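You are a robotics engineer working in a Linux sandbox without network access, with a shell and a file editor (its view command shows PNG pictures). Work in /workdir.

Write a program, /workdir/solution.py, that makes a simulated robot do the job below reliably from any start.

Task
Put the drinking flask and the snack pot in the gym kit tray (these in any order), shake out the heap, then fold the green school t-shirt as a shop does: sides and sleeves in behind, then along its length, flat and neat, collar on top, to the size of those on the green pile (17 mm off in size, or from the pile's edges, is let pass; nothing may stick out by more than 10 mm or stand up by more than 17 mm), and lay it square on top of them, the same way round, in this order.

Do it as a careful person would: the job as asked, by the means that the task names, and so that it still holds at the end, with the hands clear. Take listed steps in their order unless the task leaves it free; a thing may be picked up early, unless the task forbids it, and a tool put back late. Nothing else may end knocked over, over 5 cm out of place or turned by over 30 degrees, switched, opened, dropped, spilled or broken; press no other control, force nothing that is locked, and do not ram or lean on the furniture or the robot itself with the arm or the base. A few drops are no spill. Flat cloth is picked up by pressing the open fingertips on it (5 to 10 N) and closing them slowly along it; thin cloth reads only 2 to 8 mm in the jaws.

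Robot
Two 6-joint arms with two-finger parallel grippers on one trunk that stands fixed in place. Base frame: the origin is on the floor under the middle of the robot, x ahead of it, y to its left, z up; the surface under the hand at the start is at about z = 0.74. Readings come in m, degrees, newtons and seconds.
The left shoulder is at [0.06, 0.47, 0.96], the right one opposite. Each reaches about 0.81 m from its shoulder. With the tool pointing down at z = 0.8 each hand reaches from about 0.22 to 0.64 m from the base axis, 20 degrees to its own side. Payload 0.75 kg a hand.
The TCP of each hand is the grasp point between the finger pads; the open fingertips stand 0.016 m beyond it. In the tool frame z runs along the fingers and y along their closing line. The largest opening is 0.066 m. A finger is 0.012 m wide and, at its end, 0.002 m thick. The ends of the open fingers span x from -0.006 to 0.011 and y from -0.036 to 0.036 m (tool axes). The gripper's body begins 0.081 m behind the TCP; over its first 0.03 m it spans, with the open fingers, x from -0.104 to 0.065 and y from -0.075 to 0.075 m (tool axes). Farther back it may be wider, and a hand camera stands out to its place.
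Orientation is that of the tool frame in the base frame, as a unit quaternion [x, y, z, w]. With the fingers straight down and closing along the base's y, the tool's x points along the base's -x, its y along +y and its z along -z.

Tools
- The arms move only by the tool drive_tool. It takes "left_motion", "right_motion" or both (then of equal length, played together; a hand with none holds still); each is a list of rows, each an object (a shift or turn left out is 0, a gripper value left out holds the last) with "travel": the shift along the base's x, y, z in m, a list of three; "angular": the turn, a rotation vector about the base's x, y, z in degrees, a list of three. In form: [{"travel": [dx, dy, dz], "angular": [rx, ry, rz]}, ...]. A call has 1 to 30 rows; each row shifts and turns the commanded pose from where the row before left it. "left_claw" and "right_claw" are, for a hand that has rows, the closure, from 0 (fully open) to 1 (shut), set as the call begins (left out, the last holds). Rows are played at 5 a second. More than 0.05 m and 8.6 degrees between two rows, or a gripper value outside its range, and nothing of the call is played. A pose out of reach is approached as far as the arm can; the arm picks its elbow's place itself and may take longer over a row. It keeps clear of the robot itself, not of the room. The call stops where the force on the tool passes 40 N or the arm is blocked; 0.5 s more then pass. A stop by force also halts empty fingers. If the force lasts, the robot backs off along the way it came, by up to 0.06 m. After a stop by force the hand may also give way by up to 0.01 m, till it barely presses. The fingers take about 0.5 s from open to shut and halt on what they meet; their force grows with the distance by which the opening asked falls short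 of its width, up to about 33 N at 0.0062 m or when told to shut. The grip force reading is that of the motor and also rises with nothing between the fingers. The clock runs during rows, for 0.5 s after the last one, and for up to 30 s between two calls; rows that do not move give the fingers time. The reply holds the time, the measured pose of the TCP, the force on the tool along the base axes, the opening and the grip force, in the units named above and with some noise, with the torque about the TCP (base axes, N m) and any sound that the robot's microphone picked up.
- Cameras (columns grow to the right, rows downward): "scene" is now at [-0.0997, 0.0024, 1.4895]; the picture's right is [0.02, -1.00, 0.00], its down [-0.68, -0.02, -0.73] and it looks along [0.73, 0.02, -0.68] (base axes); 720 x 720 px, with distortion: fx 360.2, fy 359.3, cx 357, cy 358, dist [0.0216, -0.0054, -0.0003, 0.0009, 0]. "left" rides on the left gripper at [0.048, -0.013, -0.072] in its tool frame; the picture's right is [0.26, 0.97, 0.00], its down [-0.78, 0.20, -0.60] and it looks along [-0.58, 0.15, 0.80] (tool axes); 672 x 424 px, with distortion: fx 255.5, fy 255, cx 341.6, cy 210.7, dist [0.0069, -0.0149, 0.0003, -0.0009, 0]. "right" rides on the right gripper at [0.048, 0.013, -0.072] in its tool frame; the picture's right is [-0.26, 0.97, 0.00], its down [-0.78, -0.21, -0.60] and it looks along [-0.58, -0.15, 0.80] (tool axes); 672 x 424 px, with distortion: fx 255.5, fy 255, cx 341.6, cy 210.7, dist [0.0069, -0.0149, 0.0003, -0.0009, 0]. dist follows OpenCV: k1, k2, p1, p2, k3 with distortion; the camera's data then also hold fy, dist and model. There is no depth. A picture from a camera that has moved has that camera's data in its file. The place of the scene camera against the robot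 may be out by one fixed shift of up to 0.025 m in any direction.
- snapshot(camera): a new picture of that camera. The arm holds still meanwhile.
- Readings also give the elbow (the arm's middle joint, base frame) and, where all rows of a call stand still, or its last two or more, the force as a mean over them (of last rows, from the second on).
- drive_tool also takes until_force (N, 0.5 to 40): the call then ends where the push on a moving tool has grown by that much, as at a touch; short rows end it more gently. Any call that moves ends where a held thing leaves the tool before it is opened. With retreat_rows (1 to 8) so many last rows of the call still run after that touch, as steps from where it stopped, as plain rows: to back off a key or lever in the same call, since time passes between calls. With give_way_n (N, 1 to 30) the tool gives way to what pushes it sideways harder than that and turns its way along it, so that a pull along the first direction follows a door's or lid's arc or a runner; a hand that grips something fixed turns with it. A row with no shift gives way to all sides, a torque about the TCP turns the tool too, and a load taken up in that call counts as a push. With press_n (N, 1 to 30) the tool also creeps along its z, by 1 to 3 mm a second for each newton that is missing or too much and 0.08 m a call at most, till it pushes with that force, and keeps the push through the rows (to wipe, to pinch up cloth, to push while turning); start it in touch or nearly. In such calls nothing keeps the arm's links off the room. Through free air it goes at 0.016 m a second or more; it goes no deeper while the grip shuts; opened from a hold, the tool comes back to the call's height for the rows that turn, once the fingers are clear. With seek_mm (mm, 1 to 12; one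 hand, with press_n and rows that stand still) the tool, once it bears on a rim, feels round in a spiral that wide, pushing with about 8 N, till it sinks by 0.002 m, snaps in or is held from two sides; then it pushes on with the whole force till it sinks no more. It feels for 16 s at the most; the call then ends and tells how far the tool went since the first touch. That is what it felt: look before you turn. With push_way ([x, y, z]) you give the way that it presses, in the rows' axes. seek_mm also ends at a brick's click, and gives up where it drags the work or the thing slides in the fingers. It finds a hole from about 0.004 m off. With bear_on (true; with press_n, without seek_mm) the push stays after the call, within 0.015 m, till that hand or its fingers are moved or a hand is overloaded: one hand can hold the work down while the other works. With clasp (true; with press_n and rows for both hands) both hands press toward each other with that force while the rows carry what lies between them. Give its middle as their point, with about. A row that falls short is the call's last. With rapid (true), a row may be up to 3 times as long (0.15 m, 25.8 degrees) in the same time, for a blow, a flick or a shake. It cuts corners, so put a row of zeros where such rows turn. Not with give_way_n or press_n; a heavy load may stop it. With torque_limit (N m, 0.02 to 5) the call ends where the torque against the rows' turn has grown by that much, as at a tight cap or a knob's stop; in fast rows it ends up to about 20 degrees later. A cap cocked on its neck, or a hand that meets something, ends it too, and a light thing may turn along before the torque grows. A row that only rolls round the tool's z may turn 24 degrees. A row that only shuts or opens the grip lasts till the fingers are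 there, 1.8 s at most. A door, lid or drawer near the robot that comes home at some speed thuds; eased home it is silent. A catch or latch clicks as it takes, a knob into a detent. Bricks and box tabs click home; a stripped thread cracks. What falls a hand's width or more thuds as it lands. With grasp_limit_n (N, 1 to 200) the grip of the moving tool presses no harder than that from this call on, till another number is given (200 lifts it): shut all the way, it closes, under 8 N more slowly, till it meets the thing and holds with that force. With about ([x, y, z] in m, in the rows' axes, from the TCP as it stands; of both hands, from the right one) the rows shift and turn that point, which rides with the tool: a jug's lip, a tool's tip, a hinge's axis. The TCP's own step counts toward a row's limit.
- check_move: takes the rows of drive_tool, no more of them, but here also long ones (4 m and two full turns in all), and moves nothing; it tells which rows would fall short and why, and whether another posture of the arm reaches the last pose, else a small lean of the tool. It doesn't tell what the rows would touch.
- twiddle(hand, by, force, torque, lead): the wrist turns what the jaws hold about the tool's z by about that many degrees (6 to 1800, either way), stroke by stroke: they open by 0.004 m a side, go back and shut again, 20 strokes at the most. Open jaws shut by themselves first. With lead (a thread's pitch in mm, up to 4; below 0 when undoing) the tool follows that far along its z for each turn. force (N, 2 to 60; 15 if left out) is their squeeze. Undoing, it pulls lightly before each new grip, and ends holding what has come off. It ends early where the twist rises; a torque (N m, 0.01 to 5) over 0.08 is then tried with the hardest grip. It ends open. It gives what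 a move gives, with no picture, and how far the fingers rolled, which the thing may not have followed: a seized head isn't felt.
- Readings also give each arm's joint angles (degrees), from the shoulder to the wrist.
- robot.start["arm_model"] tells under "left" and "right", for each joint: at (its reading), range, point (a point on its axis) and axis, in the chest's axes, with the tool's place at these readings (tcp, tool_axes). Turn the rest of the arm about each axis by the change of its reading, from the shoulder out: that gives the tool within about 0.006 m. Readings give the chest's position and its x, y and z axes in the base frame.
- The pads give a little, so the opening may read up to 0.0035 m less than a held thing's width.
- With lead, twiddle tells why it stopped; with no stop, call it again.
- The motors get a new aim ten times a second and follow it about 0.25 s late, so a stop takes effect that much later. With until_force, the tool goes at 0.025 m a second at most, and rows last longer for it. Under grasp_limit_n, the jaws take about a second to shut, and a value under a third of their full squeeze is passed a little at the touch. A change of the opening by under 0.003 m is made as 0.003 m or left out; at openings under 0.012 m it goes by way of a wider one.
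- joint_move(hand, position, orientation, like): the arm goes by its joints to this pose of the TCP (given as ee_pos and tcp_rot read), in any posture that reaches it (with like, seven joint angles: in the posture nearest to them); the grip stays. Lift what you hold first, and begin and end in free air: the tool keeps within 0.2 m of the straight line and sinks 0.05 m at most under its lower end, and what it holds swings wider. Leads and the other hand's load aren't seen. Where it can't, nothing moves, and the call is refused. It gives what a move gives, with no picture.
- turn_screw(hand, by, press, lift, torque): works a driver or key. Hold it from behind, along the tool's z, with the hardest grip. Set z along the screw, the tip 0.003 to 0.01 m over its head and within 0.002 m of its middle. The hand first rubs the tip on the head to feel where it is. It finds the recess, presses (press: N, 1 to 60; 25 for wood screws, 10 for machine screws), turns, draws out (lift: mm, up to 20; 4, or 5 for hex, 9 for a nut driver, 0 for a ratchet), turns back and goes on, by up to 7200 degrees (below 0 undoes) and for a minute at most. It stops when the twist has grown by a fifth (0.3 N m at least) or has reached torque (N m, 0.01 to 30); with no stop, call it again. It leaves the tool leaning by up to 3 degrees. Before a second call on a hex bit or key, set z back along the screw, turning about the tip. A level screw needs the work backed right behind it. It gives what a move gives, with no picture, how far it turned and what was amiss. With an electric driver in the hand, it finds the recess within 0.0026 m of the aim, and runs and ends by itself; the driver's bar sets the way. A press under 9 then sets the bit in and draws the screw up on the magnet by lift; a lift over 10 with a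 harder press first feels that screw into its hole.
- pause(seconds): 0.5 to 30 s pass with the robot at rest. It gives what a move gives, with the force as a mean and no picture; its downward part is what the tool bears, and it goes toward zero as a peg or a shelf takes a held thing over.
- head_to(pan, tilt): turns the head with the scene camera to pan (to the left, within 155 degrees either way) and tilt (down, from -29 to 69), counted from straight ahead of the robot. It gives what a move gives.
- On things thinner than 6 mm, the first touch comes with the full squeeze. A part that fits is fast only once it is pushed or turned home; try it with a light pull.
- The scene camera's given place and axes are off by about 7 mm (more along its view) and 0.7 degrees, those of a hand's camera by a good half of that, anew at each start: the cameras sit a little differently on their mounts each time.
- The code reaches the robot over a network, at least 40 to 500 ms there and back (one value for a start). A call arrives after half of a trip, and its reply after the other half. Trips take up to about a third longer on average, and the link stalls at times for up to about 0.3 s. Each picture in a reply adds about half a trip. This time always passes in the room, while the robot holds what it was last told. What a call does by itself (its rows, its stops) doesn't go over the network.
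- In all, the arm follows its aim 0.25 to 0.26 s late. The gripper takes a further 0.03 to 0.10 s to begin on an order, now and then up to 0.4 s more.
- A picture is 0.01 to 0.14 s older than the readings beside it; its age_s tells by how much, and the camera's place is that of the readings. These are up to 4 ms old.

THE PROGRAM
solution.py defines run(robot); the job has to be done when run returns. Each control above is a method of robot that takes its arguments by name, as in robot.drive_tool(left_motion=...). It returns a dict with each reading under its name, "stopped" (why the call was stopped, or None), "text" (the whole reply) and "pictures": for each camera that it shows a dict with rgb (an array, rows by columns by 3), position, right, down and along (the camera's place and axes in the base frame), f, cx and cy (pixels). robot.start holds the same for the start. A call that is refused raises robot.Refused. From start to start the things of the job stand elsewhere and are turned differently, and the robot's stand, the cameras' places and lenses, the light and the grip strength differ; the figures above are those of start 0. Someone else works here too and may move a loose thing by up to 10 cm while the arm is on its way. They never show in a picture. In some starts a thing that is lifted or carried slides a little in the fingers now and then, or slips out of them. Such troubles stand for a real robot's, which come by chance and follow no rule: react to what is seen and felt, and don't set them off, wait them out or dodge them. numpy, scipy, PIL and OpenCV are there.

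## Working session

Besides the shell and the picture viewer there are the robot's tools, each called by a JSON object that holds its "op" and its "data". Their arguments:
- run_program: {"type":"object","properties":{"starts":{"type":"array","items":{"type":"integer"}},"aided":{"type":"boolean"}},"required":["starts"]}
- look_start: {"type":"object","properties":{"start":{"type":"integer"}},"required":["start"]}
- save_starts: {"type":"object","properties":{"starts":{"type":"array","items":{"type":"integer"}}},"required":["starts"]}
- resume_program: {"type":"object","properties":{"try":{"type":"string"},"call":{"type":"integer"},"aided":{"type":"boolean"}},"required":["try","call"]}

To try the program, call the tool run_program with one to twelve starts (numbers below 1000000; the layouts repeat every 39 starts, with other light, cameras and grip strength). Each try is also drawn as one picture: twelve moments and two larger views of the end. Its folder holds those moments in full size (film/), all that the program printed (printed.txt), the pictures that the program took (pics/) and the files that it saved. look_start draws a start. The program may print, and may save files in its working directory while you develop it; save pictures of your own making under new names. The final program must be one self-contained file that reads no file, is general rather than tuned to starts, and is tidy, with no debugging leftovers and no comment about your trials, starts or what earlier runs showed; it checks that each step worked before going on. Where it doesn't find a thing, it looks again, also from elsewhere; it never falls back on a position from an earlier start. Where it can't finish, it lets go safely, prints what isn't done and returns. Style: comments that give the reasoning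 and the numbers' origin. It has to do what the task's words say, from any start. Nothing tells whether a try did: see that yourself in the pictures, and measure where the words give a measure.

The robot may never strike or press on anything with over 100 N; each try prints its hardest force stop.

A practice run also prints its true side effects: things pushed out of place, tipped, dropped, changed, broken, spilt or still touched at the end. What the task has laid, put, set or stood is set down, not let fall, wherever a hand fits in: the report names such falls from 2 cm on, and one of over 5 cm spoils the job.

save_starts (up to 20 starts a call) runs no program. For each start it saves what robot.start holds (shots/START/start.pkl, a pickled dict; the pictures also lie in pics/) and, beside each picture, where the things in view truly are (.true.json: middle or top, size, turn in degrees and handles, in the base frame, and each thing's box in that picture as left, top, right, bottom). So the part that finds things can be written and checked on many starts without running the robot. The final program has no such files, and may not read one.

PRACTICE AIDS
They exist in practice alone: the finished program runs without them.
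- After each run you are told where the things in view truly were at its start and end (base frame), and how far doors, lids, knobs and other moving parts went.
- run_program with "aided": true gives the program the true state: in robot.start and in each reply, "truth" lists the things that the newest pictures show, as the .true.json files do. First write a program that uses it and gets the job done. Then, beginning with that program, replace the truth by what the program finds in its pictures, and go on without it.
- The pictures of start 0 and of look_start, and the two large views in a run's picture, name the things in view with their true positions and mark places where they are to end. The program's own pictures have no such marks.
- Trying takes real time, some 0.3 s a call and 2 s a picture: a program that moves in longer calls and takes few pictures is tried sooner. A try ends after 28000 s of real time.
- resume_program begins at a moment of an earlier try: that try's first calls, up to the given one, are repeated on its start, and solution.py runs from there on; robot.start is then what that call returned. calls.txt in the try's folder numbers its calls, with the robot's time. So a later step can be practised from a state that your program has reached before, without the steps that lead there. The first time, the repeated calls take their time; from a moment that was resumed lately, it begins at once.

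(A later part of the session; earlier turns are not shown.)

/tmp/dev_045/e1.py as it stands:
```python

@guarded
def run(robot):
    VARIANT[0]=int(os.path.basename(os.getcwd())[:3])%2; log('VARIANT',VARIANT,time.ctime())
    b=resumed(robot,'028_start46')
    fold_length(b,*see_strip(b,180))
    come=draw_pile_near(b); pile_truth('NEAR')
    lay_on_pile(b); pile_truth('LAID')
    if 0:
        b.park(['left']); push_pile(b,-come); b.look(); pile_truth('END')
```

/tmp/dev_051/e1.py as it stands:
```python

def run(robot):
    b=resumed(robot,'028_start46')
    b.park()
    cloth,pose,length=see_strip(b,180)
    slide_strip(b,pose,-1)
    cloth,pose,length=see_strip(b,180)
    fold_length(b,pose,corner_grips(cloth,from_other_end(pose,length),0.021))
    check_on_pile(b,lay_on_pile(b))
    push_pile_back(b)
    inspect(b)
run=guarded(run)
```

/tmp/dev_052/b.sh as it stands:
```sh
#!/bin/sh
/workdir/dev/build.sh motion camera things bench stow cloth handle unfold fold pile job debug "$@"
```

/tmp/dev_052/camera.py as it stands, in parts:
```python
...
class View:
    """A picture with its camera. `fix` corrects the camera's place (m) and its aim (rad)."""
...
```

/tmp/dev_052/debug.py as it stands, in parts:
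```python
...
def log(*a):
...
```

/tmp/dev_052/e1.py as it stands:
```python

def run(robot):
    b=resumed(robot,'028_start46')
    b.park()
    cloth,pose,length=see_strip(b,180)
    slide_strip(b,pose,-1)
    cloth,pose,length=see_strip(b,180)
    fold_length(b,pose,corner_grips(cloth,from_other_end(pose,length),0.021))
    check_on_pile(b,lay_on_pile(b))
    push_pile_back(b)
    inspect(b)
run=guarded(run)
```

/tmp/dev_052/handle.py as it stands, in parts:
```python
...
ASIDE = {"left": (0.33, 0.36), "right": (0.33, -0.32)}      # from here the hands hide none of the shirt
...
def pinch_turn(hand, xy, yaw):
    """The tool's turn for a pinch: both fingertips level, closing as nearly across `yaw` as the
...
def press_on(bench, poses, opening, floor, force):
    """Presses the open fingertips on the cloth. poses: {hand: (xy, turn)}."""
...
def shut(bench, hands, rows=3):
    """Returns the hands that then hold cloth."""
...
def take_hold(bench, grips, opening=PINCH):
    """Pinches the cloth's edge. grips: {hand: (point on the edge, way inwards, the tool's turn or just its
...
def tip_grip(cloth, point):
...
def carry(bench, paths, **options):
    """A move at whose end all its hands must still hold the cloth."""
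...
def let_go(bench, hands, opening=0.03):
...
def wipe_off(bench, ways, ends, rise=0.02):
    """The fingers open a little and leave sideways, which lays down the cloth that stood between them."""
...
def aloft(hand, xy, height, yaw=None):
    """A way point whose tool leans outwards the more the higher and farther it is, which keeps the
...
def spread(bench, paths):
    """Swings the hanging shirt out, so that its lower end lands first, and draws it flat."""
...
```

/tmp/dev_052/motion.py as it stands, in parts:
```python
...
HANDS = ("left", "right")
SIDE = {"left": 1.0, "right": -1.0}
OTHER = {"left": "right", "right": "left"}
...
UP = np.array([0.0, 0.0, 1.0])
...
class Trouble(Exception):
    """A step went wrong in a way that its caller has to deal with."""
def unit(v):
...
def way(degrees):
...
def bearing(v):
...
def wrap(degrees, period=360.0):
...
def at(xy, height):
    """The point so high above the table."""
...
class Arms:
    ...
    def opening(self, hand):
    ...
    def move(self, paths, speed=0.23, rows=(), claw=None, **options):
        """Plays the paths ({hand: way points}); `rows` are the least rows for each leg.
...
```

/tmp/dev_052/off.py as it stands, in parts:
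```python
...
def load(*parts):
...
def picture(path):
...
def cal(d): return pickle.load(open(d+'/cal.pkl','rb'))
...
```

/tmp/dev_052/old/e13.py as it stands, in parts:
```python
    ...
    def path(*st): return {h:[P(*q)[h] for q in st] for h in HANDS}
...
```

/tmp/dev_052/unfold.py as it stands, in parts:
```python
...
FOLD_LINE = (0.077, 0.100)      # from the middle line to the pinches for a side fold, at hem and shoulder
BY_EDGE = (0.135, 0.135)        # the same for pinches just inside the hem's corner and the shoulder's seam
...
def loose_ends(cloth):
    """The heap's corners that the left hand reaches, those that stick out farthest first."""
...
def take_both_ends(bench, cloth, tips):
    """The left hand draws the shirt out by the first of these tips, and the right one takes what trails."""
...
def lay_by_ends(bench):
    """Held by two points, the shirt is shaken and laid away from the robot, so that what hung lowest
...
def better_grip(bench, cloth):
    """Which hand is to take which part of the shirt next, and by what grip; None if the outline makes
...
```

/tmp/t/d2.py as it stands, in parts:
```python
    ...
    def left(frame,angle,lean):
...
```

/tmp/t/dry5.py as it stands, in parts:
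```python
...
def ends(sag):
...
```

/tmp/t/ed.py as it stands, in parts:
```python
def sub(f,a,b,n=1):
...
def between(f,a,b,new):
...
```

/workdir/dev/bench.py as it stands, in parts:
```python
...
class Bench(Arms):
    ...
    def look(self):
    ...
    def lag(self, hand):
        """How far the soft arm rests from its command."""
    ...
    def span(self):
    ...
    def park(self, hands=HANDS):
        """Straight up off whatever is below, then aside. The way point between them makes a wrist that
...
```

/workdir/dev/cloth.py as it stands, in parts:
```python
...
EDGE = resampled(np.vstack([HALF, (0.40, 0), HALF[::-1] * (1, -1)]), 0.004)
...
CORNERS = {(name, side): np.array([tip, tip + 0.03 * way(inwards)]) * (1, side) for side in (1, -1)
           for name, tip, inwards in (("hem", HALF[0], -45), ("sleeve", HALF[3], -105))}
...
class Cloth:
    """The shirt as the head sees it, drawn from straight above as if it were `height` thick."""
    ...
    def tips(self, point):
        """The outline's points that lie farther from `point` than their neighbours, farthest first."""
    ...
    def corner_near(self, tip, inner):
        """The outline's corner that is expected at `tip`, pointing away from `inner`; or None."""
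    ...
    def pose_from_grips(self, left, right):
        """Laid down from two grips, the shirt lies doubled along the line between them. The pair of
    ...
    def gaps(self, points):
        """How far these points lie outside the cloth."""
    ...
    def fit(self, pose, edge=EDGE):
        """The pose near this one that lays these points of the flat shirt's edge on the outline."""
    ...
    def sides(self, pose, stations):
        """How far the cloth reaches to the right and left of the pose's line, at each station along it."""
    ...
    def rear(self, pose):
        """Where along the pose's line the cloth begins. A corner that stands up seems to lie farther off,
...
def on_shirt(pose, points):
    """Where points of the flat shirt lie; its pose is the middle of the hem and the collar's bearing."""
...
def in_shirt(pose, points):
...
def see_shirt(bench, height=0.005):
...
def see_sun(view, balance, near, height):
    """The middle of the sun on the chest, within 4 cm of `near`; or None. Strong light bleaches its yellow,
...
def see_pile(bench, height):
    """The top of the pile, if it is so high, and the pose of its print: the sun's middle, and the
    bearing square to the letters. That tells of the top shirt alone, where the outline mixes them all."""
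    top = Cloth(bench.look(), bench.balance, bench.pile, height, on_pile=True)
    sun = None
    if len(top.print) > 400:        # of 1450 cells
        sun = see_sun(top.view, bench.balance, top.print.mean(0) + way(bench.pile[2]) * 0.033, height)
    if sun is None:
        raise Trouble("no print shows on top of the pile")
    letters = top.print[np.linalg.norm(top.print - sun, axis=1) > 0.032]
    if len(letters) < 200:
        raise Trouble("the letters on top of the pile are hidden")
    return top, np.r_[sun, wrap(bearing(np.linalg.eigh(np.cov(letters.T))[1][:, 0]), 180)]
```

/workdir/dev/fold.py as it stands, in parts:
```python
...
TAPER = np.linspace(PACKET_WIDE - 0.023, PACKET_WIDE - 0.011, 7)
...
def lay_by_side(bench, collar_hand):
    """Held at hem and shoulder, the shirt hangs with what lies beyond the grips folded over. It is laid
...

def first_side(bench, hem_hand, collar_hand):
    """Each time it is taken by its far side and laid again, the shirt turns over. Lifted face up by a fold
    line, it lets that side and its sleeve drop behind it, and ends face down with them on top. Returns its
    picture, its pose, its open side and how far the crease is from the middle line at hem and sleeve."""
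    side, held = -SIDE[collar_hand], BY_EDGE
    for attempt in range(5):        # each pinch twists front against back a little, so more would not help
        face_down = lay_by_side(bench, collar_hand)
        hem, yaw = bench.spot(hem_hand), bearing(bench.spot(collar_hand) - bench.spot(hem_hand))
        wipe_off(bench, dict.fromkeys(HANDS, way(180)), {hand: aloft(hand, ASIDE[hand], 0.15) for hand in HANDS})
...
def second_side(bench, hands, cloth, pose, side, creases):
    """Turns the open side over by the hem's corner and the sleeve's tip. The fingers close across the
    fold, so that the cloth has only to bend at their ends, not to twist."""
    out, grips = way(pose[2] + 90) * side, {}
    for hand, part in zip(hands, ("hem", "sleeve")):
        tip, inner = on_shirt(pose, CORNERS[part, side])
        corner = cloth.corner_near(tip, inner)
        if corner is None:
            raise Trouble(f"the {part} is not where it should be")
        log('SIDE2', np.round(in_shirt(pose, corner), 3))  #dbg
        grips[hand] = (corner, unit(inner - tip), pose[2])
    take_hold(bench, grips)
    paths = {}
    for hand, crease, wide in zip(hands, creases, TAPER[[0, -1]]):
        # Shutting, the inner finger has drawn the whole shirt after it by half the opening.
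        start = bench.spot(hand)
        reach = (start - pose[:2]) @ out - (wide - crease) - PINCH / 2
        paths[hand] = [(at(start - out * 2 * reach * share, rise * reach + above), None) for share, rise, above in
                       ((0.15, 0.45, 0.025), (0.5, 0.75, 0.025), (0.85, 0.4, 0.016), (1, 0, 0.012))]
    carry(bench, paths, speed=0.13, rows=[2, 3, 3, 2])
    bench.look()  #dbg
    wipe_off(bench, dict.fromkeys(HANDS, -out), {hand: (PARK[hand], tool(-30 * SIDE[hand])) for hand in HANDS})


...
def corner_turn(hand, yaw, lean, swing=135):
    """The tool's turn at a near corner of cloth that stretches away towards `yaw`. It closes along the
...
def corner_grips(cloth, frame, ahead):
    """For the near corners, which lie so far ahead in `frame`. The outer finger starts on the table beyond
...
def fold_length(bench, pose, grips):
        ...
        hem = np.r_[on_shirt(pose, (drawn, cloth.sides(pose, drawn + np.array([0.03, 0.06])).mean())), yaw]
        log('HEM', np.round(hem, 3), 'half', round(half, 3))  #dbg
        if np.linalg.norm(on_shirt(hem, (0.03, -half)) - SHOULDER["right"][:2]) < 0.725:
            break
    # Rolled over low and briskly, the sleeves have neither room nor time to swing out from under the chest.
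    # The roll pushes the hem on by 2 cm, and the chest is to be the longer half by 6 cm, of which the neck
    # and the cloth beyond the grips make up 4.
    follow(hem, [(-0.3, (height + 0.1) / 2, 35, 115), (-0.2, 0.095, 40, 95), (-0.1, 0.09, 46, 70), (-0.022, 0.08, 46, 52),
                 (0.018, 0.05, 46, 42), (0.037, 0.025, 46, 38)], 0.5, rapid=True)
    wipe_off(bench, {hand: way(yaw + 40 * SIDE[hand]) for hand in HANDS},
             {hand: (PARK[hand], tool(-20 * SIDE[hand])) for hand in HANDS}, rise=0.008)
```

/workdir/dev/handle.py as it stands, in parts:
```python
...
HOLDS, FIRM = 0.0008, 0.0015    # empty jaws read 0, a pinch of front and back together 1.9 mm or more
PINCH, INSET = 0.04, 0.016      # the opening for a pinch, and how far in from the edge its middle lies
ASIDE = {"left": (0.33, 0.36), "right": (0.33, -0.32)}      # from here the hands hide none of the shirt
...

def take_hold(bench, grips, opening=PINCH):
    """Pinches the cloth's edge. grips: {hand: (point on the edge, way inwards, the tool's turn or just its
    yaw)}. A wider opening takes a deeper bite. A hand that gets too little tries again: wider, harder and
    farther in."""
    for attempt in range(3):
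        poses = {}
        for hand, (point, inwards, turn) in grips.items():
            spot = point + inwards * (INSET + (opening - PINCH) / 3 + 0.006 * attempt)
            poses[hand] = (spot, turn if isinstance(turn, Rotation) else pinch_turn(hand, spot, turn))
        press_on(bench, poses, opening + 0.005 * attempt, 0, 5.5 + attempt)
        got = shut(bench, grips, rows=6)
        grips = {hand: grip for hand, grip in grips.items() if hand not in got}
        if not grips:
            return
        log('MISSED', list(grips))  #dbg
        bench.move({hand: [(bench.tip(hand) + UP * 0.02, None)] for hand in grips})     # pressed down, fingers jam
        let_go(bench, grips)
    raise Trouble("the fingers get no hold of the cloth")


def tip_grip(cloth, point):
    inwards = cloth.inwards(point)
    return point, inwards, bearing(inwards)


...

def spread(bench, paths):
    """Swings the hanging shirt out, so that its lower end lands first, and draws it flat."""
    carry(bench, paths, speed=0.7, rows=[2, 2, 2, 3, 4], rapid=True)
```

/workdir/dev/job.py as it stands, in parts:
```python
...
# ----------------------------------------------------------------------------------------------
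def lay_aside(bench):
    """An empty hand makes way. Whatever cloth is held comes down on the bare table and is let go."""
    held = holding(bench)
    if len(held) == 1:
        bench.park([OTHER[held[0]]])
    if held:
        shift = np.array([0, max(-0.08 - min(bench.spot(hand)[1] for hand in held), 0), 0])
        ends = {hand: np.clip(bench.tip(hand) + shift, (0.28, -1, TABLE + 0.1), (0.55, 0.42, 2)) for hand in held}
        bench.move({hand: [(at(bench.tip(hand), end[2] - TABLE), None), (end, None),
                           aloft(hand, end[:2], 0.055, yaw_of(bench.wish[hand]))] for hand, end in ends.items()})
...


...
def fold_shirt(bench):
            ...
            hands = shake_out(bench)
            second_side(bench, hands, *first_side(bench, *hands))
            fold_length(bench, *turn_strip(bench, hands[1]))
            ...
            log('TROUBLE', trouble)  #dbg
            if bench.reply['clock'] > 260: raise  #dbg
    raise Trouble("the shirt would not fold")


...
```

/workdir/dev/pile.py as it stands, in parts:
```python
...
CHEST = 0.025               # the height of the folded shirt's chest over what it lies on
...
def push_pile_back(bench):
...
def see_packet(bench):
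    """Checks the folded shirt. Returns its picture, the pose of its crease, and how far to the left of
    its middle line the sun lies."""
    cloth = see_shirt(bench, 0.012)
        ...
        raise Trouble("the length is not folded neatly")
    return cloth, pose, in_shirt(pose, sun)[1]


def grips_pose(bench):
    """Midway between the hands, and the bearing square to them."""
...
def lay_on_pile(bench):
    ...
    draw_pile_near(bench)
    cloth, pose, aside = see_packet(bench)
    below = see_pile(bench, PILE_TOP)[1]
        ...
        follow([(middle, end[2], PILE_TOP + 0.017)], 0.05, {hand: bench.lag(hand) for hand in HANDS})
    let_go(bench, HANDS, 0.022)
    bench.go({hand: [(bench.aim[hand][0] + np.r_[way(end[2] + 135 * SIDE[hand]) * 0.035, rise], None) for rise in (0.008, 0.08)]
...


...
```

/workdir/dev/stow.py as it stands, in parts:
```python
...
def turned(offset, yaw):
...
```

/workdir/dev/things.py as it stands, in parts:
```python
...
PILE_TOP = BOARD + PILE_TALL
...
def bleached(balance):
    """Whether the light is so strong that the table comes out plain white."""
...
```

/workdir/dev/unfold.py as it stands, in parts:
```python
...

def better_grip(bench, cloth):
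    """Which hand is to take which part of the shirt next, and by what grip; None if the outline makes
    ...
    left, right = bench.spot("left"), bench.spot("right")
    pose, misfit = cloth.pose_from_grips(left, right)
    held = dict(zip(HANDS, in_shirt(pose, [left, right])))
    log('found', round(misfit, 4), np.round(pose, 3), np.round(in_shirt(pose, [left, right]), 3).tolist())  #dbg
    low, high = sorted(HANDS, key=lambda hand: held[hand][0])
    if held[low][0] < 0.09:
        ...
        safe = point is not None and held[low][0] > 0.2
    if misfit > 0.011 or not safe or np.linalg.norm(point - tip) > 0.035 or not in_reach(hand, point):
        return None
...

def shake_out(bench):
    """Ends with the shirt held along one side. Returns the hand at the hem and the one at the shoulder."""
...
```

```bash
cd /workdir/runs; cat ../dev/e1.py; tail -12 055_start64/log.txt | cut -c1-220; tail -12 054_start64/log.txt | cut -c1-220; grep -n 'CHECK\|SLID\|TROUBLE' 056_start*/log.txt | cut -c1-200
```

```text
def turn_page(bench,pose,half,V):
    yaw=wrap(pose[2]-180)
    def follow(frame, stations, speed, **k):
        carry(bench, {hand: [(at(on_shirt(frame, (ahead, half * SIDE[hand])), height), corner_turn(hand, yaw, lean, swing))
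                             for ahead, height, lean, swing in stations] for hand in HANDS}, speed=speed, **k)
    held = np.r_[(bench.spot("left") + bench.spot("right")) / 2, yaw]
    follow(held, [(0, 0.02, 18, 135)], 0.1)
    height=0.1
    follow(held, [(min(0.255 - held[0], 0), height, 20 + 100 * height, 128)], 0.1)
    cloth = see_shirt(bench, 0.008)
    drawn = cloth.rear(pose)
    hem = np.r_[on_shirt(pose, (drawn, cloth.sides(pose, drawn + np.array([0.03, 0.06])).mean())), yaw]
    log('HEM', np.round(hem, 3), 'half', round(half, 3))
    exec(open('/workdir/dev/variant.txt').read(), dict(globals(), **locals()))
    wipe_off(bench, {hand: way(yaw + 40 * SIDE[hand]) for hand in HANDS},
             {hand: (PARK[hand], tool(-20 * SIDE[hand])) for hand in HANDS}, rise=0.008)
    try: see_packet(bench)
    except Trouble as t: log('TROUBLE',t)
    t=truth(); log('TIPS',np.round(in_shirt(hem,np.array(t['own_corners'])),3).tolist(),'neck',np.round(in_shirt(hem,t['neck']),3),'top',t['top_z'],'size',t.get('size'))
    bench.go({"left": [(at((0.55, 0.26), 0.09), tool(-90, 40))]}, claw=0); bench.picture("left")

def run(robot):
    b=resumed(robot,'052_start64')
    turn_page(b,np.array([0.65,0.022,176.391]),0.073,0)
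run=guarded(run)
[  60|228.1] turn_page    L [0.255 0.122 0.84 ] e=[-4  1  0] l=29 F=[ 6 -8 -4] w=3.4 R [ 0.249 -0.028  0.834] e=[-1 -3 -6] l=29 F=[ 5 10 -3] w=4.2
  pic 162_scene.png [[0.617, 0.051, 0.757], [0.597, 0.022, 0.746], [0.273, 0.092, 0.812], [0.298, -0.006, 0.805]] [0.233, 0.054, 0.85] open 0.45 top 0.86
HEM [ 0.607  0.019 -3.609] half 0.073
[ 102|231.0] <module>     L [0.64  0.085 0.761] e=[-14  -3  -4] l=45 F=[-12   4   6] w=3.4 R [ 0.635 -0.056  0.762] e=[-9  1 -3] l=46 F=[-13  -8   4] w=4.2
[ 115|232.3] grip         L [0.646 0.092 0.761] e=[-8  3 -3] l=45 F=[-7  4  4] w=16.4 R [ 0.64  -0.062  0.76 ] e=[-4 -5 -4] l=46 F=[-9 -7  4] w=16.2
[ 126|235.9] wipe_off     L [0.327 0.398 0.965] e=[-3 -2  5] l=1 F=[ 7 -2  1] w=16.4 R [ 0.333 -0.417  0.964] e=[3 3 4] l=1 F=[8 1 1] w=16.2
  pic 166_scene.png [[0.644, 0.045, 0.747], [0.624, 0.021, 0.745], [0.646, 0.052, 0.756], [0.603, -0.02, 0.749]] [0.686, 0.019, 0.742] open 0.28 top 0.772
  sun 0.8
PACKET [ 0.456  0.032 -7.369] 0.229 [0.178 0.177 0.174 0.177 0.176 0.179 0.187] sun [-0.108 -0.004] 2361 bulge 0.0055
TIPS [[0.035, 0.029], [0.017, 0.003], [0.037, 0.036], [-0.002, -0.039]] neck [0.079 0.005] top 0.772 size None
[ 133|239.4] turn_page    L [0.542 0.261 0.832] e=[-8  1  2] l=40 F=[-11   1   2] w=65.7
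  pic 168_left.png
[  57|228.1] turn_page    L [0.255 0.122 0.84 ] e=[-4  1  0] l=29 F=[ 6 -8 -4] w=3.4 R [ 0.249 -0.028  0.834] e=[-1 -3 -6] l=29 F=[ 5 10 -3] w=4.2
  pic 162_scene.png [[0.617, 0.051, 0.757], [0.597, 0.022, 0.746], [0.273, 0.092, 0.812], [0.298, -0.006, 0.805]] [0.233, 0.054, 0.85] open 0.45 top 0.86
HEM [ 0.607  0.019 -3.609] half 0.073
[ 100|232.3] <module>     L [0.637 0.086 0.763] e=[-15  -3  -2] l=45 F=[-13   4   6] w=3.4 R [ 0.634 -0.055  0.761] e=[-9  2 -4] l=46 F=[-14  -8   4] w=4.2
[ 112|233.7] grip         L [0.641 0.091 0.762] e=[-11   2  -2] l=45 F=[-8  4  5] w=16.4 R [ 0.638 -0.06   0.759] e=[-5 -3 -5] l=46 F=[-14  -9   4] w=16.2
[ 124|237.3] wipe_off     L [0.327 0.398 0.965] e=[-3 -2  5] l=1 F=[ 7 -2  1] w=16.4 R [ 0.333 -0.418  0.964] e=[3 2 4] l=1 F=[8 1 1] w=16.2
  pic 166_scene.png [[0.643, 0.046, 0.75], [0.622, 0.021, 0.745], [0.64, 0.054, 0.758], [0.581, 0.006, 0.748]] [0.684, 0.021, 0.742] open 0.28 top 0.774
  sun 0.7
PACKET [ 0.454  0.031 -6.168] 0.226 [0.176 0.176 0.177 0.176 0.179 0.18  0.189] sun [-0.108 -0.003] 0 bulge 0.0068
TIPS [[0.034, 0.03], [0.015, 0.003], [0.031, 0.037], [-0.025, -0.014]] neck [0.077 0.007] top 0.774 size None
[ 129|240.7] turn_page    L [0.542 0.261 0.832] e=[-8  1  2] l=40 F=[-11   1   2] w=65.5
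  pic 168_left.png
056_start24/log.txt:137:TROUBLE the sides are not folded in neatly
056_start24/log.txt:249:TROUBLE the shirt does not lie flat
056_start30/log.txt:188:SLID [ 0.362 -0.212  3.75 ] to -0.212 home [ 0.367 -0.289 -0.973]
056_start30/log.txt:216:CHECK print 1355 [0.003 0.007] -3.2 beyond [-0.016 -0.01  -0.016  0.003]
056_start30/log.txt:227:SLID [ 0.361 -0.296 -2.288] to -0.289 home [ 0.367 -0.289 -0.973]
056_start32/log.txt:293:SLID [ 0.371 -0.216 -2.301] to -0.212 home [ 0.369 -0.308 -1.488]
056_start32/log.txt:321:CHECK print 1390 [0.001 0.001] 1.1 beyond [-0.022 -0.011 -0.012  0.004]
056_start32/log.txt:332:SLID [ 0.37  -0.309 -3.573] to -0.308 home [ 0.369 -0.308 -1.488]
056_start34/log.txt:205:SLID [ 0.369 -0.285  1.26 ] to -0.212 home [ 0.365 -0.304  2.173]
056_start34/log.txt:216:SLID [ 0.372 -0.248 -0.131] to -0.212 home [ 0.365 -0.304  2.173]
056_start34/log.txt:227:SLID [ 0.374 -0.218  2.26 ] to -0.212 home [ 0.365 -0.304  2.173]
056_start34/log.txt:255:CHECK print 1249 [0.003 0.001] -3.2 beyond [-0.023 -0.018 -0.012 -0.003]
056_start34/log.txt:266:SLID [ 0.375 -0.306 -1.547] to -0.304 home [ 0.365 -0.304  2.173]
056_start36/log.txt:138:TROUBLE the sides are not folded in neatly
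056_start36/log.txt:307:TROUBLE the shirt does not lie flat
056_start47/log.txt:209:SLID [ 0.381 -0.221 -1.651] to -0.212 home [ 0.371 -0.309  4.354]
056_start47/log.txt:237:CHECK print 1312 [0.    0.005] 2.9 beyond [-0.022 -0.014 -0.011  0.002]
056_start47/log.txt:248:SLID [ 0.385 -0.316  1.615] to -0.309 home [ 0.371 -0.309  4.354]
056_start49/log.txt:157:SLID [ 0.392 -0.242 -6.416] to -0.212 home [ 0.377 -0.323  0.909]
056_start49/log.txt:168:SLID [ 0.386 -0.206 -0.447] to -0.212 home [ 0.377 -0.323  0.909]
056_start49/log.txt:196:CHECK print 1346 [ 0.001 -0.   ] 6.4 beyond [-0.012 -0.016 -0.006  0.004]
056_start49/log.txt:207:SLID [ 0.386 -0.335 -6.921] to -0.323 home [ 0.377 -0.323  0.909]
056_start50/log.txt:94:TROUBLE a move was stopped: stopped in row 8 (right hand): the force on the tool passed its limit at 40 N (the readings are from after the stop); the commanded pose is now the m
056_start50/log.txt:256:SLID [ 0.371 -0.214 -1.257] to -0.212 home [ 0.373 -0.301 -4.026]
056_start50/log.txt:284:CHECK print 1350 [ 0.003 -0.002] 3.1 beyond [-0.017 -0.017 -0.011  0.01 ]
056_start50/log.txt:295:SLID [ 0.367 -0.309 -6.976] to -0.301 home [ 0.373 -0.301 -4.026]
056_start52/log.txt:162:TROUBLE the shirt does not lie flat
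056_start52/log.txt:398:SLID [ 0.371 -0.21   0.989] to -0.212 home [ 0.367 -0.306  2.129]
056_start52/log.txt:422:CHECK print 1294 [0.008 0.002] -5.4 beyond [-0.009 -0.009 -0.009  0.002]
056_start52/log.txt:433:SLID [ 0.369 -0.308 -1.846] to -0.306 home [ 0.367 -0.306  2.129]
056_start54/log.txt:174:SLID [ 0.361 -0.234  6.213] to -0.212 home [ 0.366 -0.3    2.534]
056_start54/log.txt:185:SLID [ 0.366 -0.212  4.962] to -0.212 home [ 0.366 -0.3    2.534]
056_start54/log.txt:221:CHECK print 1214 [-0.009 -0.014] -10.9 beyond [-0.03  -0.017 -0.016  0.008]
056_start54/log.txt:232:SLID [ 0.37  -0.31   1.004] to -0.3 home [ 0.366 -0.3    2.534]
056_start58/log.txt:172:TROUBLE the first side does not fold
056_start58/log.txt:390:TROUBLE the shirt does not fall open
056_start64/log.txt:208:SLID [ 0.379 -0.255 -3.276] to -0.212 home [ 0.372 -0.305  0.979]
056_start64/log.txt:219:SLID [ 0.378 -0.198 -1.084] to -0.212 home [ 0.372 -0.305  0.979]
056_start64/log.txt:247:CHECK print 2064 [-0.     0.005] -83.7 beyond [-0.015 -0.011 -0.01  -0.   ]
056_start64/log.txt:250:TROUBLE the shirt does not lie square on the pile
```

```bash
cp -r /workdir/dev /tmp/dev_056; cd /tmp/t; cat > letters.py <<'E'
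import numpy; numpy.set_printoptions(suppress=True,linewidth=200)
import sys,re,glob,os; sys.path.insert(0,'/workdir/dev')
from off import *
ns=load('motion','camera','things','bench','stow','cloth'); ns['log']=lambda *a:0
globals().update({k:ns[k] for k in ns if not k.startswith('__')})
ims=[];Ls=[]
for d in sorted(sum((glob.glob('/workdir/runs/'+r+'_*') for r in '051,052,056'.split(',')),[])):
    if not os.path.exists(d+'/cal.pkl'): continue
    c=cal(d); last=None; pile=None
    for line in open(d+'/log.txt'):
        m=re.match(r'  pic (\d+_scene.png)',line)
        if m: last=m.group(1)
        m=re.match(r'SLID \[([^\]]*)\]',line)
        if m: pile=np.array([float(x) for x in m.group(1).split()])
        if line.startswith(('CHECK','END below')) and pile is not None:
            h=PILE_TOP+(0.025 if line.startswith('CHECK') else 0)
            v=View(picture(f'{d}/pics/{last}'),c[0]); top=Cloth(v,c[2],pile,h,on_pile=True)
            sun=see_sun(v,c[2],top.print.mean(0)+way(pile[2])*0.033,h)
            if sun is None: print(d[-11:],'no sun'); continue
            o=d[-11:]+' '+line[:5]+' bl %d n %d'%(bleached(c[2]),len(top.print))
            rel=in_shirt(np.r_[sun,pile[2]],top.print)
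            for sel in (np.linalg.norm(rel,axis=1)>0.032,(rel[:,0]<-0.03)&(rel[:,0]>-0.075)):
                L=top.print[sel]; w,e=np.linalg.eigh(np.cov(L.T))
                o+=' | %d sd %.1f %.1f yaw %.1f'%(len(L),*np.sqrt(w)*1000,wrap(bearing(e[:,0]),180))
            print(o,'range',np.round(np.percentile(rel[np.linalg.norm(rel,axis=1)>0.032],[1,99],axis=0).T.ravel()*1000),'pile %.1f'%pile[2])
E
python3 letters.py
```

```text
052_start31 END b bl 0 n 1482 | 913 sd 13.8 26.5 yaw 10.8 | 843 sd 12.7 27.0 yaw 10.8 range [-79. -32. -51.  49.] pile 11.0
052_start31 CHECK bl 0 n 1370 | 803 sd 12.5 25.7 yaw 11.5 | 791 sd 12.3 25.8 yaw 11.9 range [-75. -33. -45.  50.] pile 11.0
052_start36 END b bl 0 n 1502 | 929 sd 13.8 26.7 yaw -0.8 | 856 sd 12.7 27.3 yaw -1.2 range [-79. -32. -52.  50.] pile -1.3
052_start36 CHECK bl 0 n 1402 | 876 sd 12.5 26.9 yaw 8.1 | 809 sd 11.6 25.6 yaw 1.7 range [-72. -23. -56.  43.] pile -1.3
052_start38 END b bl 0 n 1408 | 861 sd 13.7 26.4 yaw 2.7 | 799 sd 12.7 26.9 yaw 3.1 range [-78. -33. -51.  49.] pile 3.5
052_start38 CHECK bl 0 n 1177 | 725 sd 12.6 25.7 yaw 4.3 | 725 sd 12.6 25.7 yaw 4.3 range [-73. -31. -45.  50.] pile 3.5
052_start41 END b bl 0 n 1459 | 901 sd 13.8 26.4 yaw 1.5 | 825 sd 12.6 26.8 yaw 0.5 range [-80. -32. -53.  47.] pile 0.2
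052_start41 CHECK bl 0 n 1237 | 800 sd 13.4 24.3 yaw -0.2 | 782 sd 13.0 23.9 yaw -1.9 range [-74. -30. -41.  51.] pile 0.2
052_start45 END b bl 0 n 1551 | 962 sd 14.1 27.0 yaw 4.4 | 873 sd 12.7 27.4 yaw 2.2 range [-80. -31. -54.  48.] pile 1.3
052_start45 CHECK bl 0 n 1345 | 848 sd 12.8 25.9 yaw 2.7 | 842 sd 12.7 25.9 yaw 2.2 range [-75. -32. -47.  51.] pile 1.3
052_start47 END b bl 0 n 1472 | 916 sd 13.7 26.7 yaw -2.3 | 853 sd 12.7 27.0 yaw -3.0 range [-78. -32. -53.  49.] pile -2.9
052_start47 CHECK bl 0 n 1250 | 792 sd 12.2 26.4 yaw 3.5 | 703 sd 10.7 23.4 yaw -0.9 range [-66. -22. -50.  46.] pile -2.9
052_start48 END b bl 0 n 1380 | 837 sd 13.5 26.2 yaw 1.3 | 784 sd 12.7 26.7 yaw 0.9 range [-78. -33. -51.  48.] pile 0.4
052_start48 CHECK bl 0 n 1153 | 663 sd 12.3 24.8 yaw -1.4 | 637 sd 11.9 25.2 yaw -1.0 range [-77. -37. -42.  53.] pile 0.4
056_start30 END b bl 0 n 1461 | 905 sd 13.7 26.6 yaw 4.4 | 843 sd 12.7 27.0 yaw 4.6 range [-78. -32. -53.  49.] pile 3.8
056_start30 CHECK bl 0 n 1355 | 804 sd 12.6 26.2 yaw 1.2 | 807 sd 12.6 26.1 yaw 1.1 range [-73. -32. -48.  48.] pile 3.8
056_start32 END b bl 0 n 1519 | 938 sd 14.0 26.7 yaw -1.5 | 860 sd 12.8 27.2 yaw -1.5 range [-79. -32. -53.  49.] pile -2.3
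056_start32 CHECK bl 0 n 1390 | 826 sd 12.2 26.1 yaw -0.4 | 815 sd 12.1 25.6 yaw -2.1 range [-72. -30. -50.  51.] pile -2.3
056_start34 END b bl 0 n 1372 | 846 sd 13.4 26.2 yaw 1.9 | 800 sd 12.7 26.7 yaw 2.3 range [-78. -33. -50.  48.] pile 2.3
056_start34 CHECK bl 0 n 1249 | 701 sd 12.3 24.7 yaw -1.3 | 708 sd 12.5 24.5 yaw -1.5 range [-73. -33. -46.  44.] pile 2.3
056_start47 END b bl 0 n 1463 | 900 sd 13.7 26.7 yaw -2.0 | 836 sd 12.7 27.2 yaw -1.9 range [-79. -33. -53.  49.] pile -1.7
056_start47 CHECK bl 0 n 1312 | 753 sd 12.1 23.9 yaw 0.9 | 736 sd 11.8 24.1 yaw 0.5 range [-76. -34. -43.  46.] pile -1.7
056_start49 END b bl 0 n 1589 | 989 sd 14.1 27.1 yaw 2.1 | 892 sd 12.6 27.5 yaw 0.5 range [-80. -31. -54.  48.] pile -0.4
056_start49 CHECK bl 0 n 1346 | 840 sd 12.0 27.4 yaw 8.5 | 801 sd 11.5 26.6 yaw 5.0 range [-75. -27. -51.  49.] pile -0.4
056_start50 END b bl 0 n 1482 | 910 sd 13.8 26.7 yaw -0.4 | 838 sd 12.7 27.2 yaw -1.4 range [-79. -32. -53.  49.] pile -1.3
056_start50 CHECK bl 0 n 1350 | 816 sd 12.6 27.0 yaw 2.7 | 809 sd 12.5 26.7 yaw 1.8 range [-74. -31. -52.  50.] pile -1.3
056_start52 END b bl 0 n 1413 | 877 sd 13.6 26.3 yaw 1.3 | 824 sd 12.7 26.6 yaw 1.7 range [-77. -32. -50.  50.] pile 1.0
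056_start52 CHECK bl 0 n 1294 | 768 sd 11.9 26.7 yaw -4.1 | 766 sd 11.3 26.7 yaw -3.7 range [-73. -34. -40.  56.] pile 1.0
056_start54 END b bl 0 n 1429 | 879 sd 13.6 26.9 yaw 4.0 | 817 sd 12.6 27.4 yaw 4.6 range [-78. -33. -52.  50.] pile 5.0
056_start54 CHECK bl 0 n 1214 | 686 sd 12.7 25.9 yaw -6.9 | 634 sd 11.7 24.7 yaw 0.3 range [-76. -23. -44.  49.] pile 5.0
056_start64 END b bl 1 n 1550 | 992 sd 13.7 26.9 yaw 1.2 | 903 sd 12.4 27.5 yaw 1.0 range [-80. -31. -52.  48.] pile -1.1
056_start64 CHECK bl 1 n 2064 | 1502 sd 32.1 57.2 yaw -82.5 | 935 sd 12.9 26.8 yaw -1.7 range [-80.  74. -57.  83.] pile -1.1
```

```bash
cd /workdir/dev; python3 - <<'E'
exec(open('/tmp/t/ed.py').read())
# 1 first side
between('handle.py','def take_hold(','def tip_grip(','''def take_hold(bench, grips, opening=PINCH, thick=None):
    """Pinches the cloth's edge. grips: {hand: (point on the edge, way inwards, the tool's turn or just its
    yaw)}. A wider opening takes a deeper bite. A hand that gets too little tries again: wider, harder and
    farther in. The hand `thick` does so once, too, if it seems to have missed the lower layer."""
    for attempt in range(3):
        poses = {}
        for hand, (point, inwards, turn) in grips.items():
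            spot = point + inwards * (INSET + (opening - PINCH) / 3 + 0.006 * attempt)
            poses[hand] = (spot, turn if isinstance(turn, Rotation) else pinch_turn(hand, spot, turn))
        press_on(bench, poses, opening + 0.005 * attempt, 0, 5.5 + attempt)
        got = [hand for hand in shut(bench, grips, rows=6) if attempt or hand != thick or bench.opening(hand) > BOTH_HEMS]
        grips = {hand: grip for hand, grip in grips.items() if hand not in got}
        if not grips:
            return
        log('MISSED', list(grips))  #dbg
        bench.move({hand: [(bench.tip(hand) + UP * 0.02, None)] for hand in grips})     # pressed down, fingers jam
        let_go(bench, grips)
    raise Trouble("the fingers get no hold of the cloth")


''')
sub('handle.py','''PINCH, INSET =''','''BOTH_HEMS = 0.003               # gathered, the two hems read 3.4 mm or more, and one alone about 2.5
PINCH, INSET =''')
between('handle.py','def spread(',None,'''def spread(bench, paths):
    """Swings the hanging shirt out, so that its lower end lands first, and draws it flat."""
    try:
        carry(bench, paths, speed=0.7, rows=[2, 2, 2, 3, 4], rapid=True)
    except Trouble:     # the swing itself can read as 40 N and stop the arms; a lost hold fails here again
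        carry(bench, {hand: path[-1:] for hand, path in paths.items()})
''')
between('fold.py','def first_side(','    paths = {}\n    for hand, crease, wide','''def open_corners(cloth, pose, side):
    """The grips for the hem's corner and the sleeve's tip on that side; None unless both lie flat. They are
    0.337 m apart then, and 3 cm less if the hem is bunched."""
    grips = []
    for part in ("hem", "sleeve"):
        tip, inner = on_shirt(pose, CORNERS[part, side])
        corner = cloth.corner_near(tip, inner)
        if corner is None:
            return None
        log('SIDE2', np.round(in_shirt(pose, corner), 3))  #dbg
        grips.append((corner, unit(inner - tip), pose[2]))
    return grips if np.linalg.norm(grips[0][0] - grips[1][0]) > 0.315 else None


def first_side(bench, hem_hand, collar_hand):
    """Each time it is taken by its far side and laid again, the shirt turns over. Lifted face up by a fold
    line, it lets that side and its sleeve drop behind it, and ends face down with them on top. Returns its
    pose, its open side, the grips there, and how far the crease is from the middle line at hem and sleeve."""
    side, held = -SIDE[collar_hand], BY_EDGE
    for attempt in range(5):        # each pinch twists front against back a little, so more would not help
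        face_down = lay_by_side(bench, collar_hand)
        hem, yaw = bench.spot(hem_hand), bearing(bench.spot(collar_hand) - bench.spot(hem_hand))
        wipe_off(bench, dict.fromkeys(HANDS, way(180)), {hand: aloft(hand, ASIDE[hand], 0.15) for hand in HANDS})
        cloth, edge = see_shirt(bench), EDGE[EDGE[:, 1] * side > -0.06]
        pose = cloth.fit(np.r_[hem + turned((-0.015, held[0] * side), yaw), yaw], edge)
        astray = np.mean(np.abs(cloth.gaps(on_shirt(pose, edge))) > 0.012)
        crease = (cloth.sides(pose, np.linspace(0.03, 0.36, 7)) * -side).max(1)
        log('FLAT', face_down, np.round(pose, 3).tolist(), 'astray', round(astray, 2), 'crease', np.round(crease, 3), 'print', len(cloth.print))  #dbg
        # The second side makes up for this one's error, but the collar has to stay near the middle.
        if face_down and astray < 0.3 and np.all(np.abs(crease - TAPER / 2) < np.linspace(0.024, 0.018, 7)):
            corners = open_corners(cloth, pose, side)
            if corners:
                return pose, side, dict(zip((hem_hand, collar_hand), corners)), (crease[0], np.median(crease[4:]))
        if face_down and attempt > 2:
            break
        held, grips = BY_EDGE if face_down else FOLD_LINE, {}
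        for hand, end, aside, sense in zip((hem_hand, collar_hand), (0.0, 0.39), held, (1, -1)):
            inwards, steps = way(pose[2]) * sense, np.arange(-0.04, 0.045, 0.001)
            line = on_shirt(pose, (end, aside * side)) + steps[:, None] * inwards
            first = np.argmax(cloth.gaps(line) < 0)
            log('  edge', round(steps[first], 3))  #dbg
            if astray > 0.45 or abs(steps[first]) > 0.03:
                raise Trouble("the shirt does not lie flat")
            grips[hand] = (line[first], inwards, bearing(inwards))
        if face_down:
            take_hold(bench, grips)
        else:       # away from the side seam, nothing joins the lower hem to the upper one
            take_hold(bench, grips, 0.05, thick=hem_hand)
    raise Trouble("the first side does not fold")


def second_side(bench, pose, side, grips, creases):
    """Turns the open side over by the hem's corner and the sleeve's tip. The fingers close across the
    fold, so that the cloth has only to bend at their ends, not to twist."""
    out = way(pose[2] + 90) * side
    take_hold(bench, grips)
''')
sub('fold.py','in zip(hands, creases, TAPER[[0, -1]])','in zip(grips, creases, TAPER[[0, -1]])')
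sub('job.py','second_side(bench, hands, *first_side(bench, *hands))','second_side(bench, *first_side(bench, *hands))')
# 3 length
sub('fold.py','''0.5, rapid=True)
''','''0.5, rapid=True)
    # Those 4 cm less, the crease should be 0.189 m from the grips. Drawn on, it follows by a third of the way.
    short = 0.189 - in_shirt(hem, (bench.spot("left") + bench.spot("right")) / 2)[0] + see_shirt(bench, 0.012).rear(hem)
    log('SHORT', round(short, 4))  #dbg
    if 0.003 < short < 0.03:
        follow(hem, [(0.037 + min(short * 1.5, 0.02), 0.025, 46, 38)], 0.1)
''')
# 2 shake out
sub('unfold.py','''def better_grip(bench, cloth):''','''def better_grip(bench, cloth, pose):''')
sub('unfold.py','''    pose, misfit = cloth.pose_from_grips(left, right)
''','')
sub('unfold.py','''    log('found', round(misfit, 4), np.round(pose, 3), np.round(in_shirt(pose, [left, right]), 3).tolist())  #dbg
''','')
sub('unfold.py','if misfit > 0.011 or not safe or','if not safe or')
between('unfold.py','def shake_out(',None,'''def fresh_ends(cloth, pose, grips):
    """Whatever the hands hold, what hung below them are true corners to start from, the lowest first.
    Drawn out by the hem, the shirt may keep its sleeves tucked in, so these go before the hem's corners."""
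    sleeves = [point for point in cloth.corners(0.03)[0]
               if in_shirt(pose, point)[0] > 0.1 and np.linalg.norm(grips - point, axis=1).min() > 0.12]
    return sorted(sleeves, key=lambda point: point[0]) + list(cloth.tips(grips.mean(0) + (0.3, 0)))


def shake_out(bench):
    """Ends with the shirt held along one side. Returns the hand at the hem and the one at the shoulder."""
    cloth = see_shirt(bench, 0.012)
    take_both_ends(bench, cloth, loose_ends(cloth))
    for attempt in range(10):
        lay_by_ends(bench)
        cloth, grips = see_shirt(bench), np.array([bench.spot(hand) for hand in HANDS])
        pose, misfit = cloth.pose_from_grips(*grips)
        log('found', round(misfit, 4), np.round(pose, 3), np.round(in_shirt(pose, grips), 3).tolist())  #dbg
        better = better_grip(bench, cloth, pose) if misfit < 0.011 else None
        if better is None:
            log('AGAIN')  #dbg
            let_go(bench, HANDS)
            bench.park(["right"])
            take_both_ends(bench, cloth, fresh_ends(cloth, pose, grips))
            continue
        hand, part, grip = better
        log('NEXT', hand, part, np.round(grip[0], 3))  #dbg
        let_go(bench, [hand])
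        take_hold(bench, {hand: grip})
        if part == "shoulder":
            return OTHER[hand], hand
    raise Trouble("the shirt does not fall open")
''')
# 5 letters
between('cloth.py','    letters = top.print[',None,'''    # They fill 100 by 47 mm, 54 mm below the sun. Glare on the cloth passes for print, but is not that shape.
    letters = top.print[(np.linalg.norm(top.print - sun, axis=1) > 0.032)
                        & (np.linalg.norm(top.print - sun + way(bench.pile[2]) * 0.054, axis=1) < 0.062)]
    if len(letters) < 200:
        raise Trouble("the letters on top of the pile are hidden")
    spreads, axes = np.linalg.eigh(np.cov(letters.T))
    return top, np.r_[sun, wrap(bearing(axes[:, 0]), 180) if spreads[1] > 2.5 * spreads[0] else bench.pile[2]]
''')
# 4 pile
sub('pile.py','''the pose of its crease, and how far to the left of
    its middle line the sun lies."""''','''the pose of its crease, and how far ahead of
    its middle and to the left of it the sun lies."""''')
sub('pile.py','return cloth, pose, in_shirt(pose, sun)[1]','return cloth, pose, in_shirt(pose, sun) - (length / 2, 0)')
between('pile.py','    cloth, pose, aside = see_packet(bench)','    let_go(bench, HANDS, 0.022)','''    cloth, pose, (ahead, aside) = see_packet(bench)
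    below = see_pile(bench, PILE_TOP)[1]
    # With sun over sun the collars agree; what the length is off is shared between both ends. The pile's
    # own suns lie 3.5 mm ahead of its middle. Let go, the shirt settles by 3 mm and 1.5 degrees to the left.
    goal = np.r_[on_shirt(below, (0.7 * (ahead - 0.0035), aside - 0.003)), below[2]]
    take_hold(bench, corner_grips(cloth, pose, 0.007), 0.06)
    start = grips_pose(bench)
    sun_held = np.array([0.068, aside - in_shirt(pose, start)[1]])      # seen from the grips
    end = np.r_[on_shirt(goal, -sun_held), goal[2] + start[2] - pose[2] - 1.5]
    log('END', 'below', np.round(below, 3), 'goal', np.round(goal, 3), 'end', np.round(end, 3), 'span', round(bench.span(), 3), 'skew', round(start[2] - pose[2], 1))  #dbg

    def follow(stations, span, speed, lags=dict.fromkeys(HANDS, 0)):
        """Stations are (middle, yaw, height). The left hand leans the more, which keeps its camera off the print."""
        carry(bench, {hand: [(at(xy + way(yaw + 90) * span / 2 * SIDE[hand], height) - lags[hand],
                              corner_turn(hand, yaw, 26 + 4 * SIDE[hand])) for xy, yaw, height in stations]
                      for hand in HANDS}, speed=speed)

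    # Held taut, it swings round its open end to beyond the pile, and comes over the far edge askew to miss the tray.
    over, askew = PILE_TOP + 0.045, 42 - end[2]
    follow([(start[:2], start[2], 0.04), (start[:2] + (0.015, -0.07), start[2] + 22, over),
            (on_shirt(end, (0.18, -0.01)), 42, over), (on_shirt(end, (0.12, -0.015)), end[2] + askew * 0.57, over - 0.005),
            (on_shirt(end, (0.065, -0.008)), end[2] + askew * 0.18, over - 0.012),
            (on_shirt(end, (0.025, -0.005)), end[2], PILE_TOP + 0.024)], bench.span() + 0.008, 0.09)
    for attempt in range(2):
        # The camera's error is the same for both suns. Cloth can be drawn, but hardly pushed, and any
        # strain that is left in the arms would jerk it aside when the fingers open.
        held = grips_pose(bench)
        sun = see_sun(bench.look(), bench.balance, on_shirt(held, sun_held), PILE_TOP + CHEST)
        if sun is None:
            sun = on_shirt(held, sun_held)
        sun_held, (ahead, left) = in_shirt(held, sun), -in_shirt(goal, sun)
        log('STEER', round(ahead, 4), round(left, 4), round(end[2] - held[2], 1), 'held', np.round(sun_held, 3))  #dbg
        if attempt and ahead > -0.005 and abs(left) < 0.005:
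            break
        middle = sun + turned(held[:2] - sun, end[2] - held[2]) + turned((min(ahead + 0.001, 0), left), goal[2])
        follow([(middle, end[2], PILE_TOP + 0.017)], bench.span() - 0.004, 0.05, {hand: bench.lag(hand) for hand in HANDS})
''')
sub('job.py','''            if bench.reply['clock'] > 260: raise  #dbg
''','''            if bench.reply['clock'] > 480: raise  #dbg
''')
sub('job.py','''                lay_aside(bench)
            except Trouble as further:
                print(f"The hands have not made way, as {further}.")''','''                lay_aside(bench)
                push_pile_back(bench)
            except Trouble as further:
                print(f"The table is not left in order, as {further}.")''')
E
./b.sh m1; cd /tmp/t; grep -n 'second_side\|first_side\|see_packet\|better_grip\|lay_on_pile' dry7.py
```

```text
22:    lay_on_pile(b); d=b.pile[1]; push_pile_back(b)
```

```bash
cd /tmp/t; cat dry7.py; cat /workdir/dev/fake.py; cat replay.py | head -60
```

```text
exec(open('/tmp/t/dry2.py').read().split("def endgame")[0])
def synth2(poly):
    c=synth(poly); c.view=None; c.print=np.zeros((1400,2)); return c
def strip(sense,start,after):
    b=fresh()
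    seq=[rect(start,0.425,0.182),rect(after,0.42,0.182)]+[rect((0.67,0.03,180),0.42,0.182)]*(abs(after[1]-0.03)>0.03)
    def see(bench,h=0):
        return synth2(seq.pop(0) if seq else rect((after[0]-0.05,after[1],after[2]),0.33,0.182))
    S_.see_shirt=see; c0=b.reply['clock']
    fold_length(b,*turn_strip(b,'left' if sense>0 else 'right')); b.park()
    return 't=%.0f'%(b.reply['clock']-c0)
def endgame(pile,packet=(0.44,0.035,0),dyaw=0,short=0.008):
    b=fresh(pile); state={'p':np.array(pile,float)}
    S_.see_shirt=lambda bench,h=0: synth2(rect(packet,0.229,0.195))
    pp=S_._pp if hasattr(S_,'_pp') else S_.push_pile; S_._pp=pp
    def push(bench,aside): pp(bench,aside); state['p']=state['p']+(-0.005,aside-np.sign(aside)*short,dyaw)
    S_.push_pile=push
    b.find=lambda *a,**k: state['p'].copy()
    S_.see_pile=lambda bench,h:(None,np.r_[on_shirt(state['p'],(-0.011,0)),state['p'][2]])
    S_.see_sun=lambda v,bal,near,h: near if h<0.04 else on_shirt(grips_pose(b),(0.07,0.005))
    c0=b.reply['clock']
    lay_on_pile(b); d=b.pile[1]; push_pile_back(b)
    return 'met %.3f left %.3f  t=%.0f'%(d,b.pile[1]-pile[1],b.reply['clock']-c0)
if __name__=='__main__':
    for sense,start in ((1,(0.35,-0.125,85)),(-1,(0.412,0.289,-97.5))):
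        for after in ((0.675,0.035,180),(0.655,0.02,186),(0.69,0.058,174),(0.69,0.058,187),(0.66,0.002,173),(0.69,0.09,190),(0.6,-0.06,165)):
            attempt((sense,after),lambda:strip(sense,start,after))
    for x,y,yaw,dy in [(0.38,-0.31,0,0),(0.392,-0.332,6,8),(0.392,-0.332,-5,-8),(0.367,-0.295,6,8),(0.367,-0.332,-5,-8),(0.367,-0.295,-5,0),(0.40,-0.40,0,0),(0.45,-0.3,0,0),(0.34,-0.25,10,0)]:
        attempt((x,y,yaw,dy),lambda:endgame((x,y,yaw),dyaw=dy)); attempt((x,y,yaw,dy,'short'),lambda:endgame((x,y,yaw),dyaw=dy,short=0.025))
    for pk in [(0.42,0.06,-9),(0.42,0.01,9),(0.47,0.06,9),(0.47,0.01,-9)]:
        attempt(pk,lambda:endgame((0.38,-0.31,0),pk))
"""kinematic stand-in, to catch refusals and reach errors before spending simulator time"""
import numpy as np, pickle
from scipy.spatial.transform import Rotation as Ro
class Fake:
    class Refused(Exception): pass
    def __init__(s,start=0,pic=None):
        s.start=pickle.load(open(f'/workdir/shots/{start}/start.pkl','rb')); s.r=dict(s.start); s.pic=pic; s.n=0
    def _r(s): s.r=dict(s.r); s.r['text']=''; s.n+=1; return s.r
    def head_to(s,**k): return s._r()
    def pause(s,**k): return s._r()
    def snapshot(s,camera): return dict(pictures={camera:s.pic or s.start['pictures'][camera]})
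    def drive_tool(s,**k):
        f=3 if k.get('rapid') else 1; s.r=dict(s.r)
        for h in ('left','right'):
            if h+'_motion' not in k: continue
            m=k[h+'_motion']; assert 1<=len(m)<=30
            p=np.array(s.r[h+'_ee_pos']); R=Ro.from_quat(s.r[h+'_tcp_rot'])
            for row in m:
                assert np.linalg.norm(row['travel'])<=0.05*f and np.linalg.norm(row['angular'])<=8.6*f,row
                p=p+row['travel']; R=Ro.from_rotvec(row['angular'],degrees=True)*R
            s.r[h+'_ee_pos']=list(p); s.r[h+'_tcp_rot']=list(R.as_quat())
            if h+'_claw' in k: s.r[h+'_width']=max(0.066*(1-k[h+'_claw']),0.003)
        s.r['clock']+=len(m)*0.2+0.8
        return s._r()
import sys; sys.path[:0]=['/workdir/dev','/workdir']; sys.dont_write_bytecode=True
import solution,fake,pickle,os,off
from solution import *
d=off.rundir(sys.argv[1],sys.argv[2]); os.chdir('/tmp/t'); os.makedirs('pics',exist_ok=True)
P=pickle.load(open(d+'/pics.pkl','rb'))
class R(fake.Fake):
    i=0
    def snapshot(s,camera):
        while camera not in P[s.i]['file']: s.i+=1
        p=P[s.i]; s.i+=1; print('   PIC',p['file'])
        s.r=dict(p['reply']); B[0].reply=s.r
        for h in HANDS: B[0].aim[h]=(p['aim'][h][0],Rotation.from_quat(p['aim'][h][1])); B[0].wish[h]=Rotation.from_quat(p['wish'][h]) if 'wish' in p else B[0].aim[h][1]
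        return dict(pictures={camera:off.picture(d+'/pics/'+p['file'])})
B=[None]; _i=Bench.__init__
def init(s,r): _i(s,r); B[0]=s
Bench.__init__=init
solution._LOG=open('/tmp/t/dry.log','w')
r=R(int(sys.argv[2])); b=Bench(r)
b.fix,b.offset,b.balance,b.hand_balance=off.cal(d)[:4]; b.pile=pickle.load(open(d+'/pile.pkl','rb'))
r.i=[i for i,p in enumerate(P) if p['file'].startswith(sys.argv[3])][0]
solution.log=lambda *a:print(*a) if not str(a[0]).startswith(('[','  pic')) else None
b.park()
hands=shake_out(b)
second_side(b, hands, *first_side(b, *hands))
fold_length(b, *turn_strip(b, hands[1]))
```

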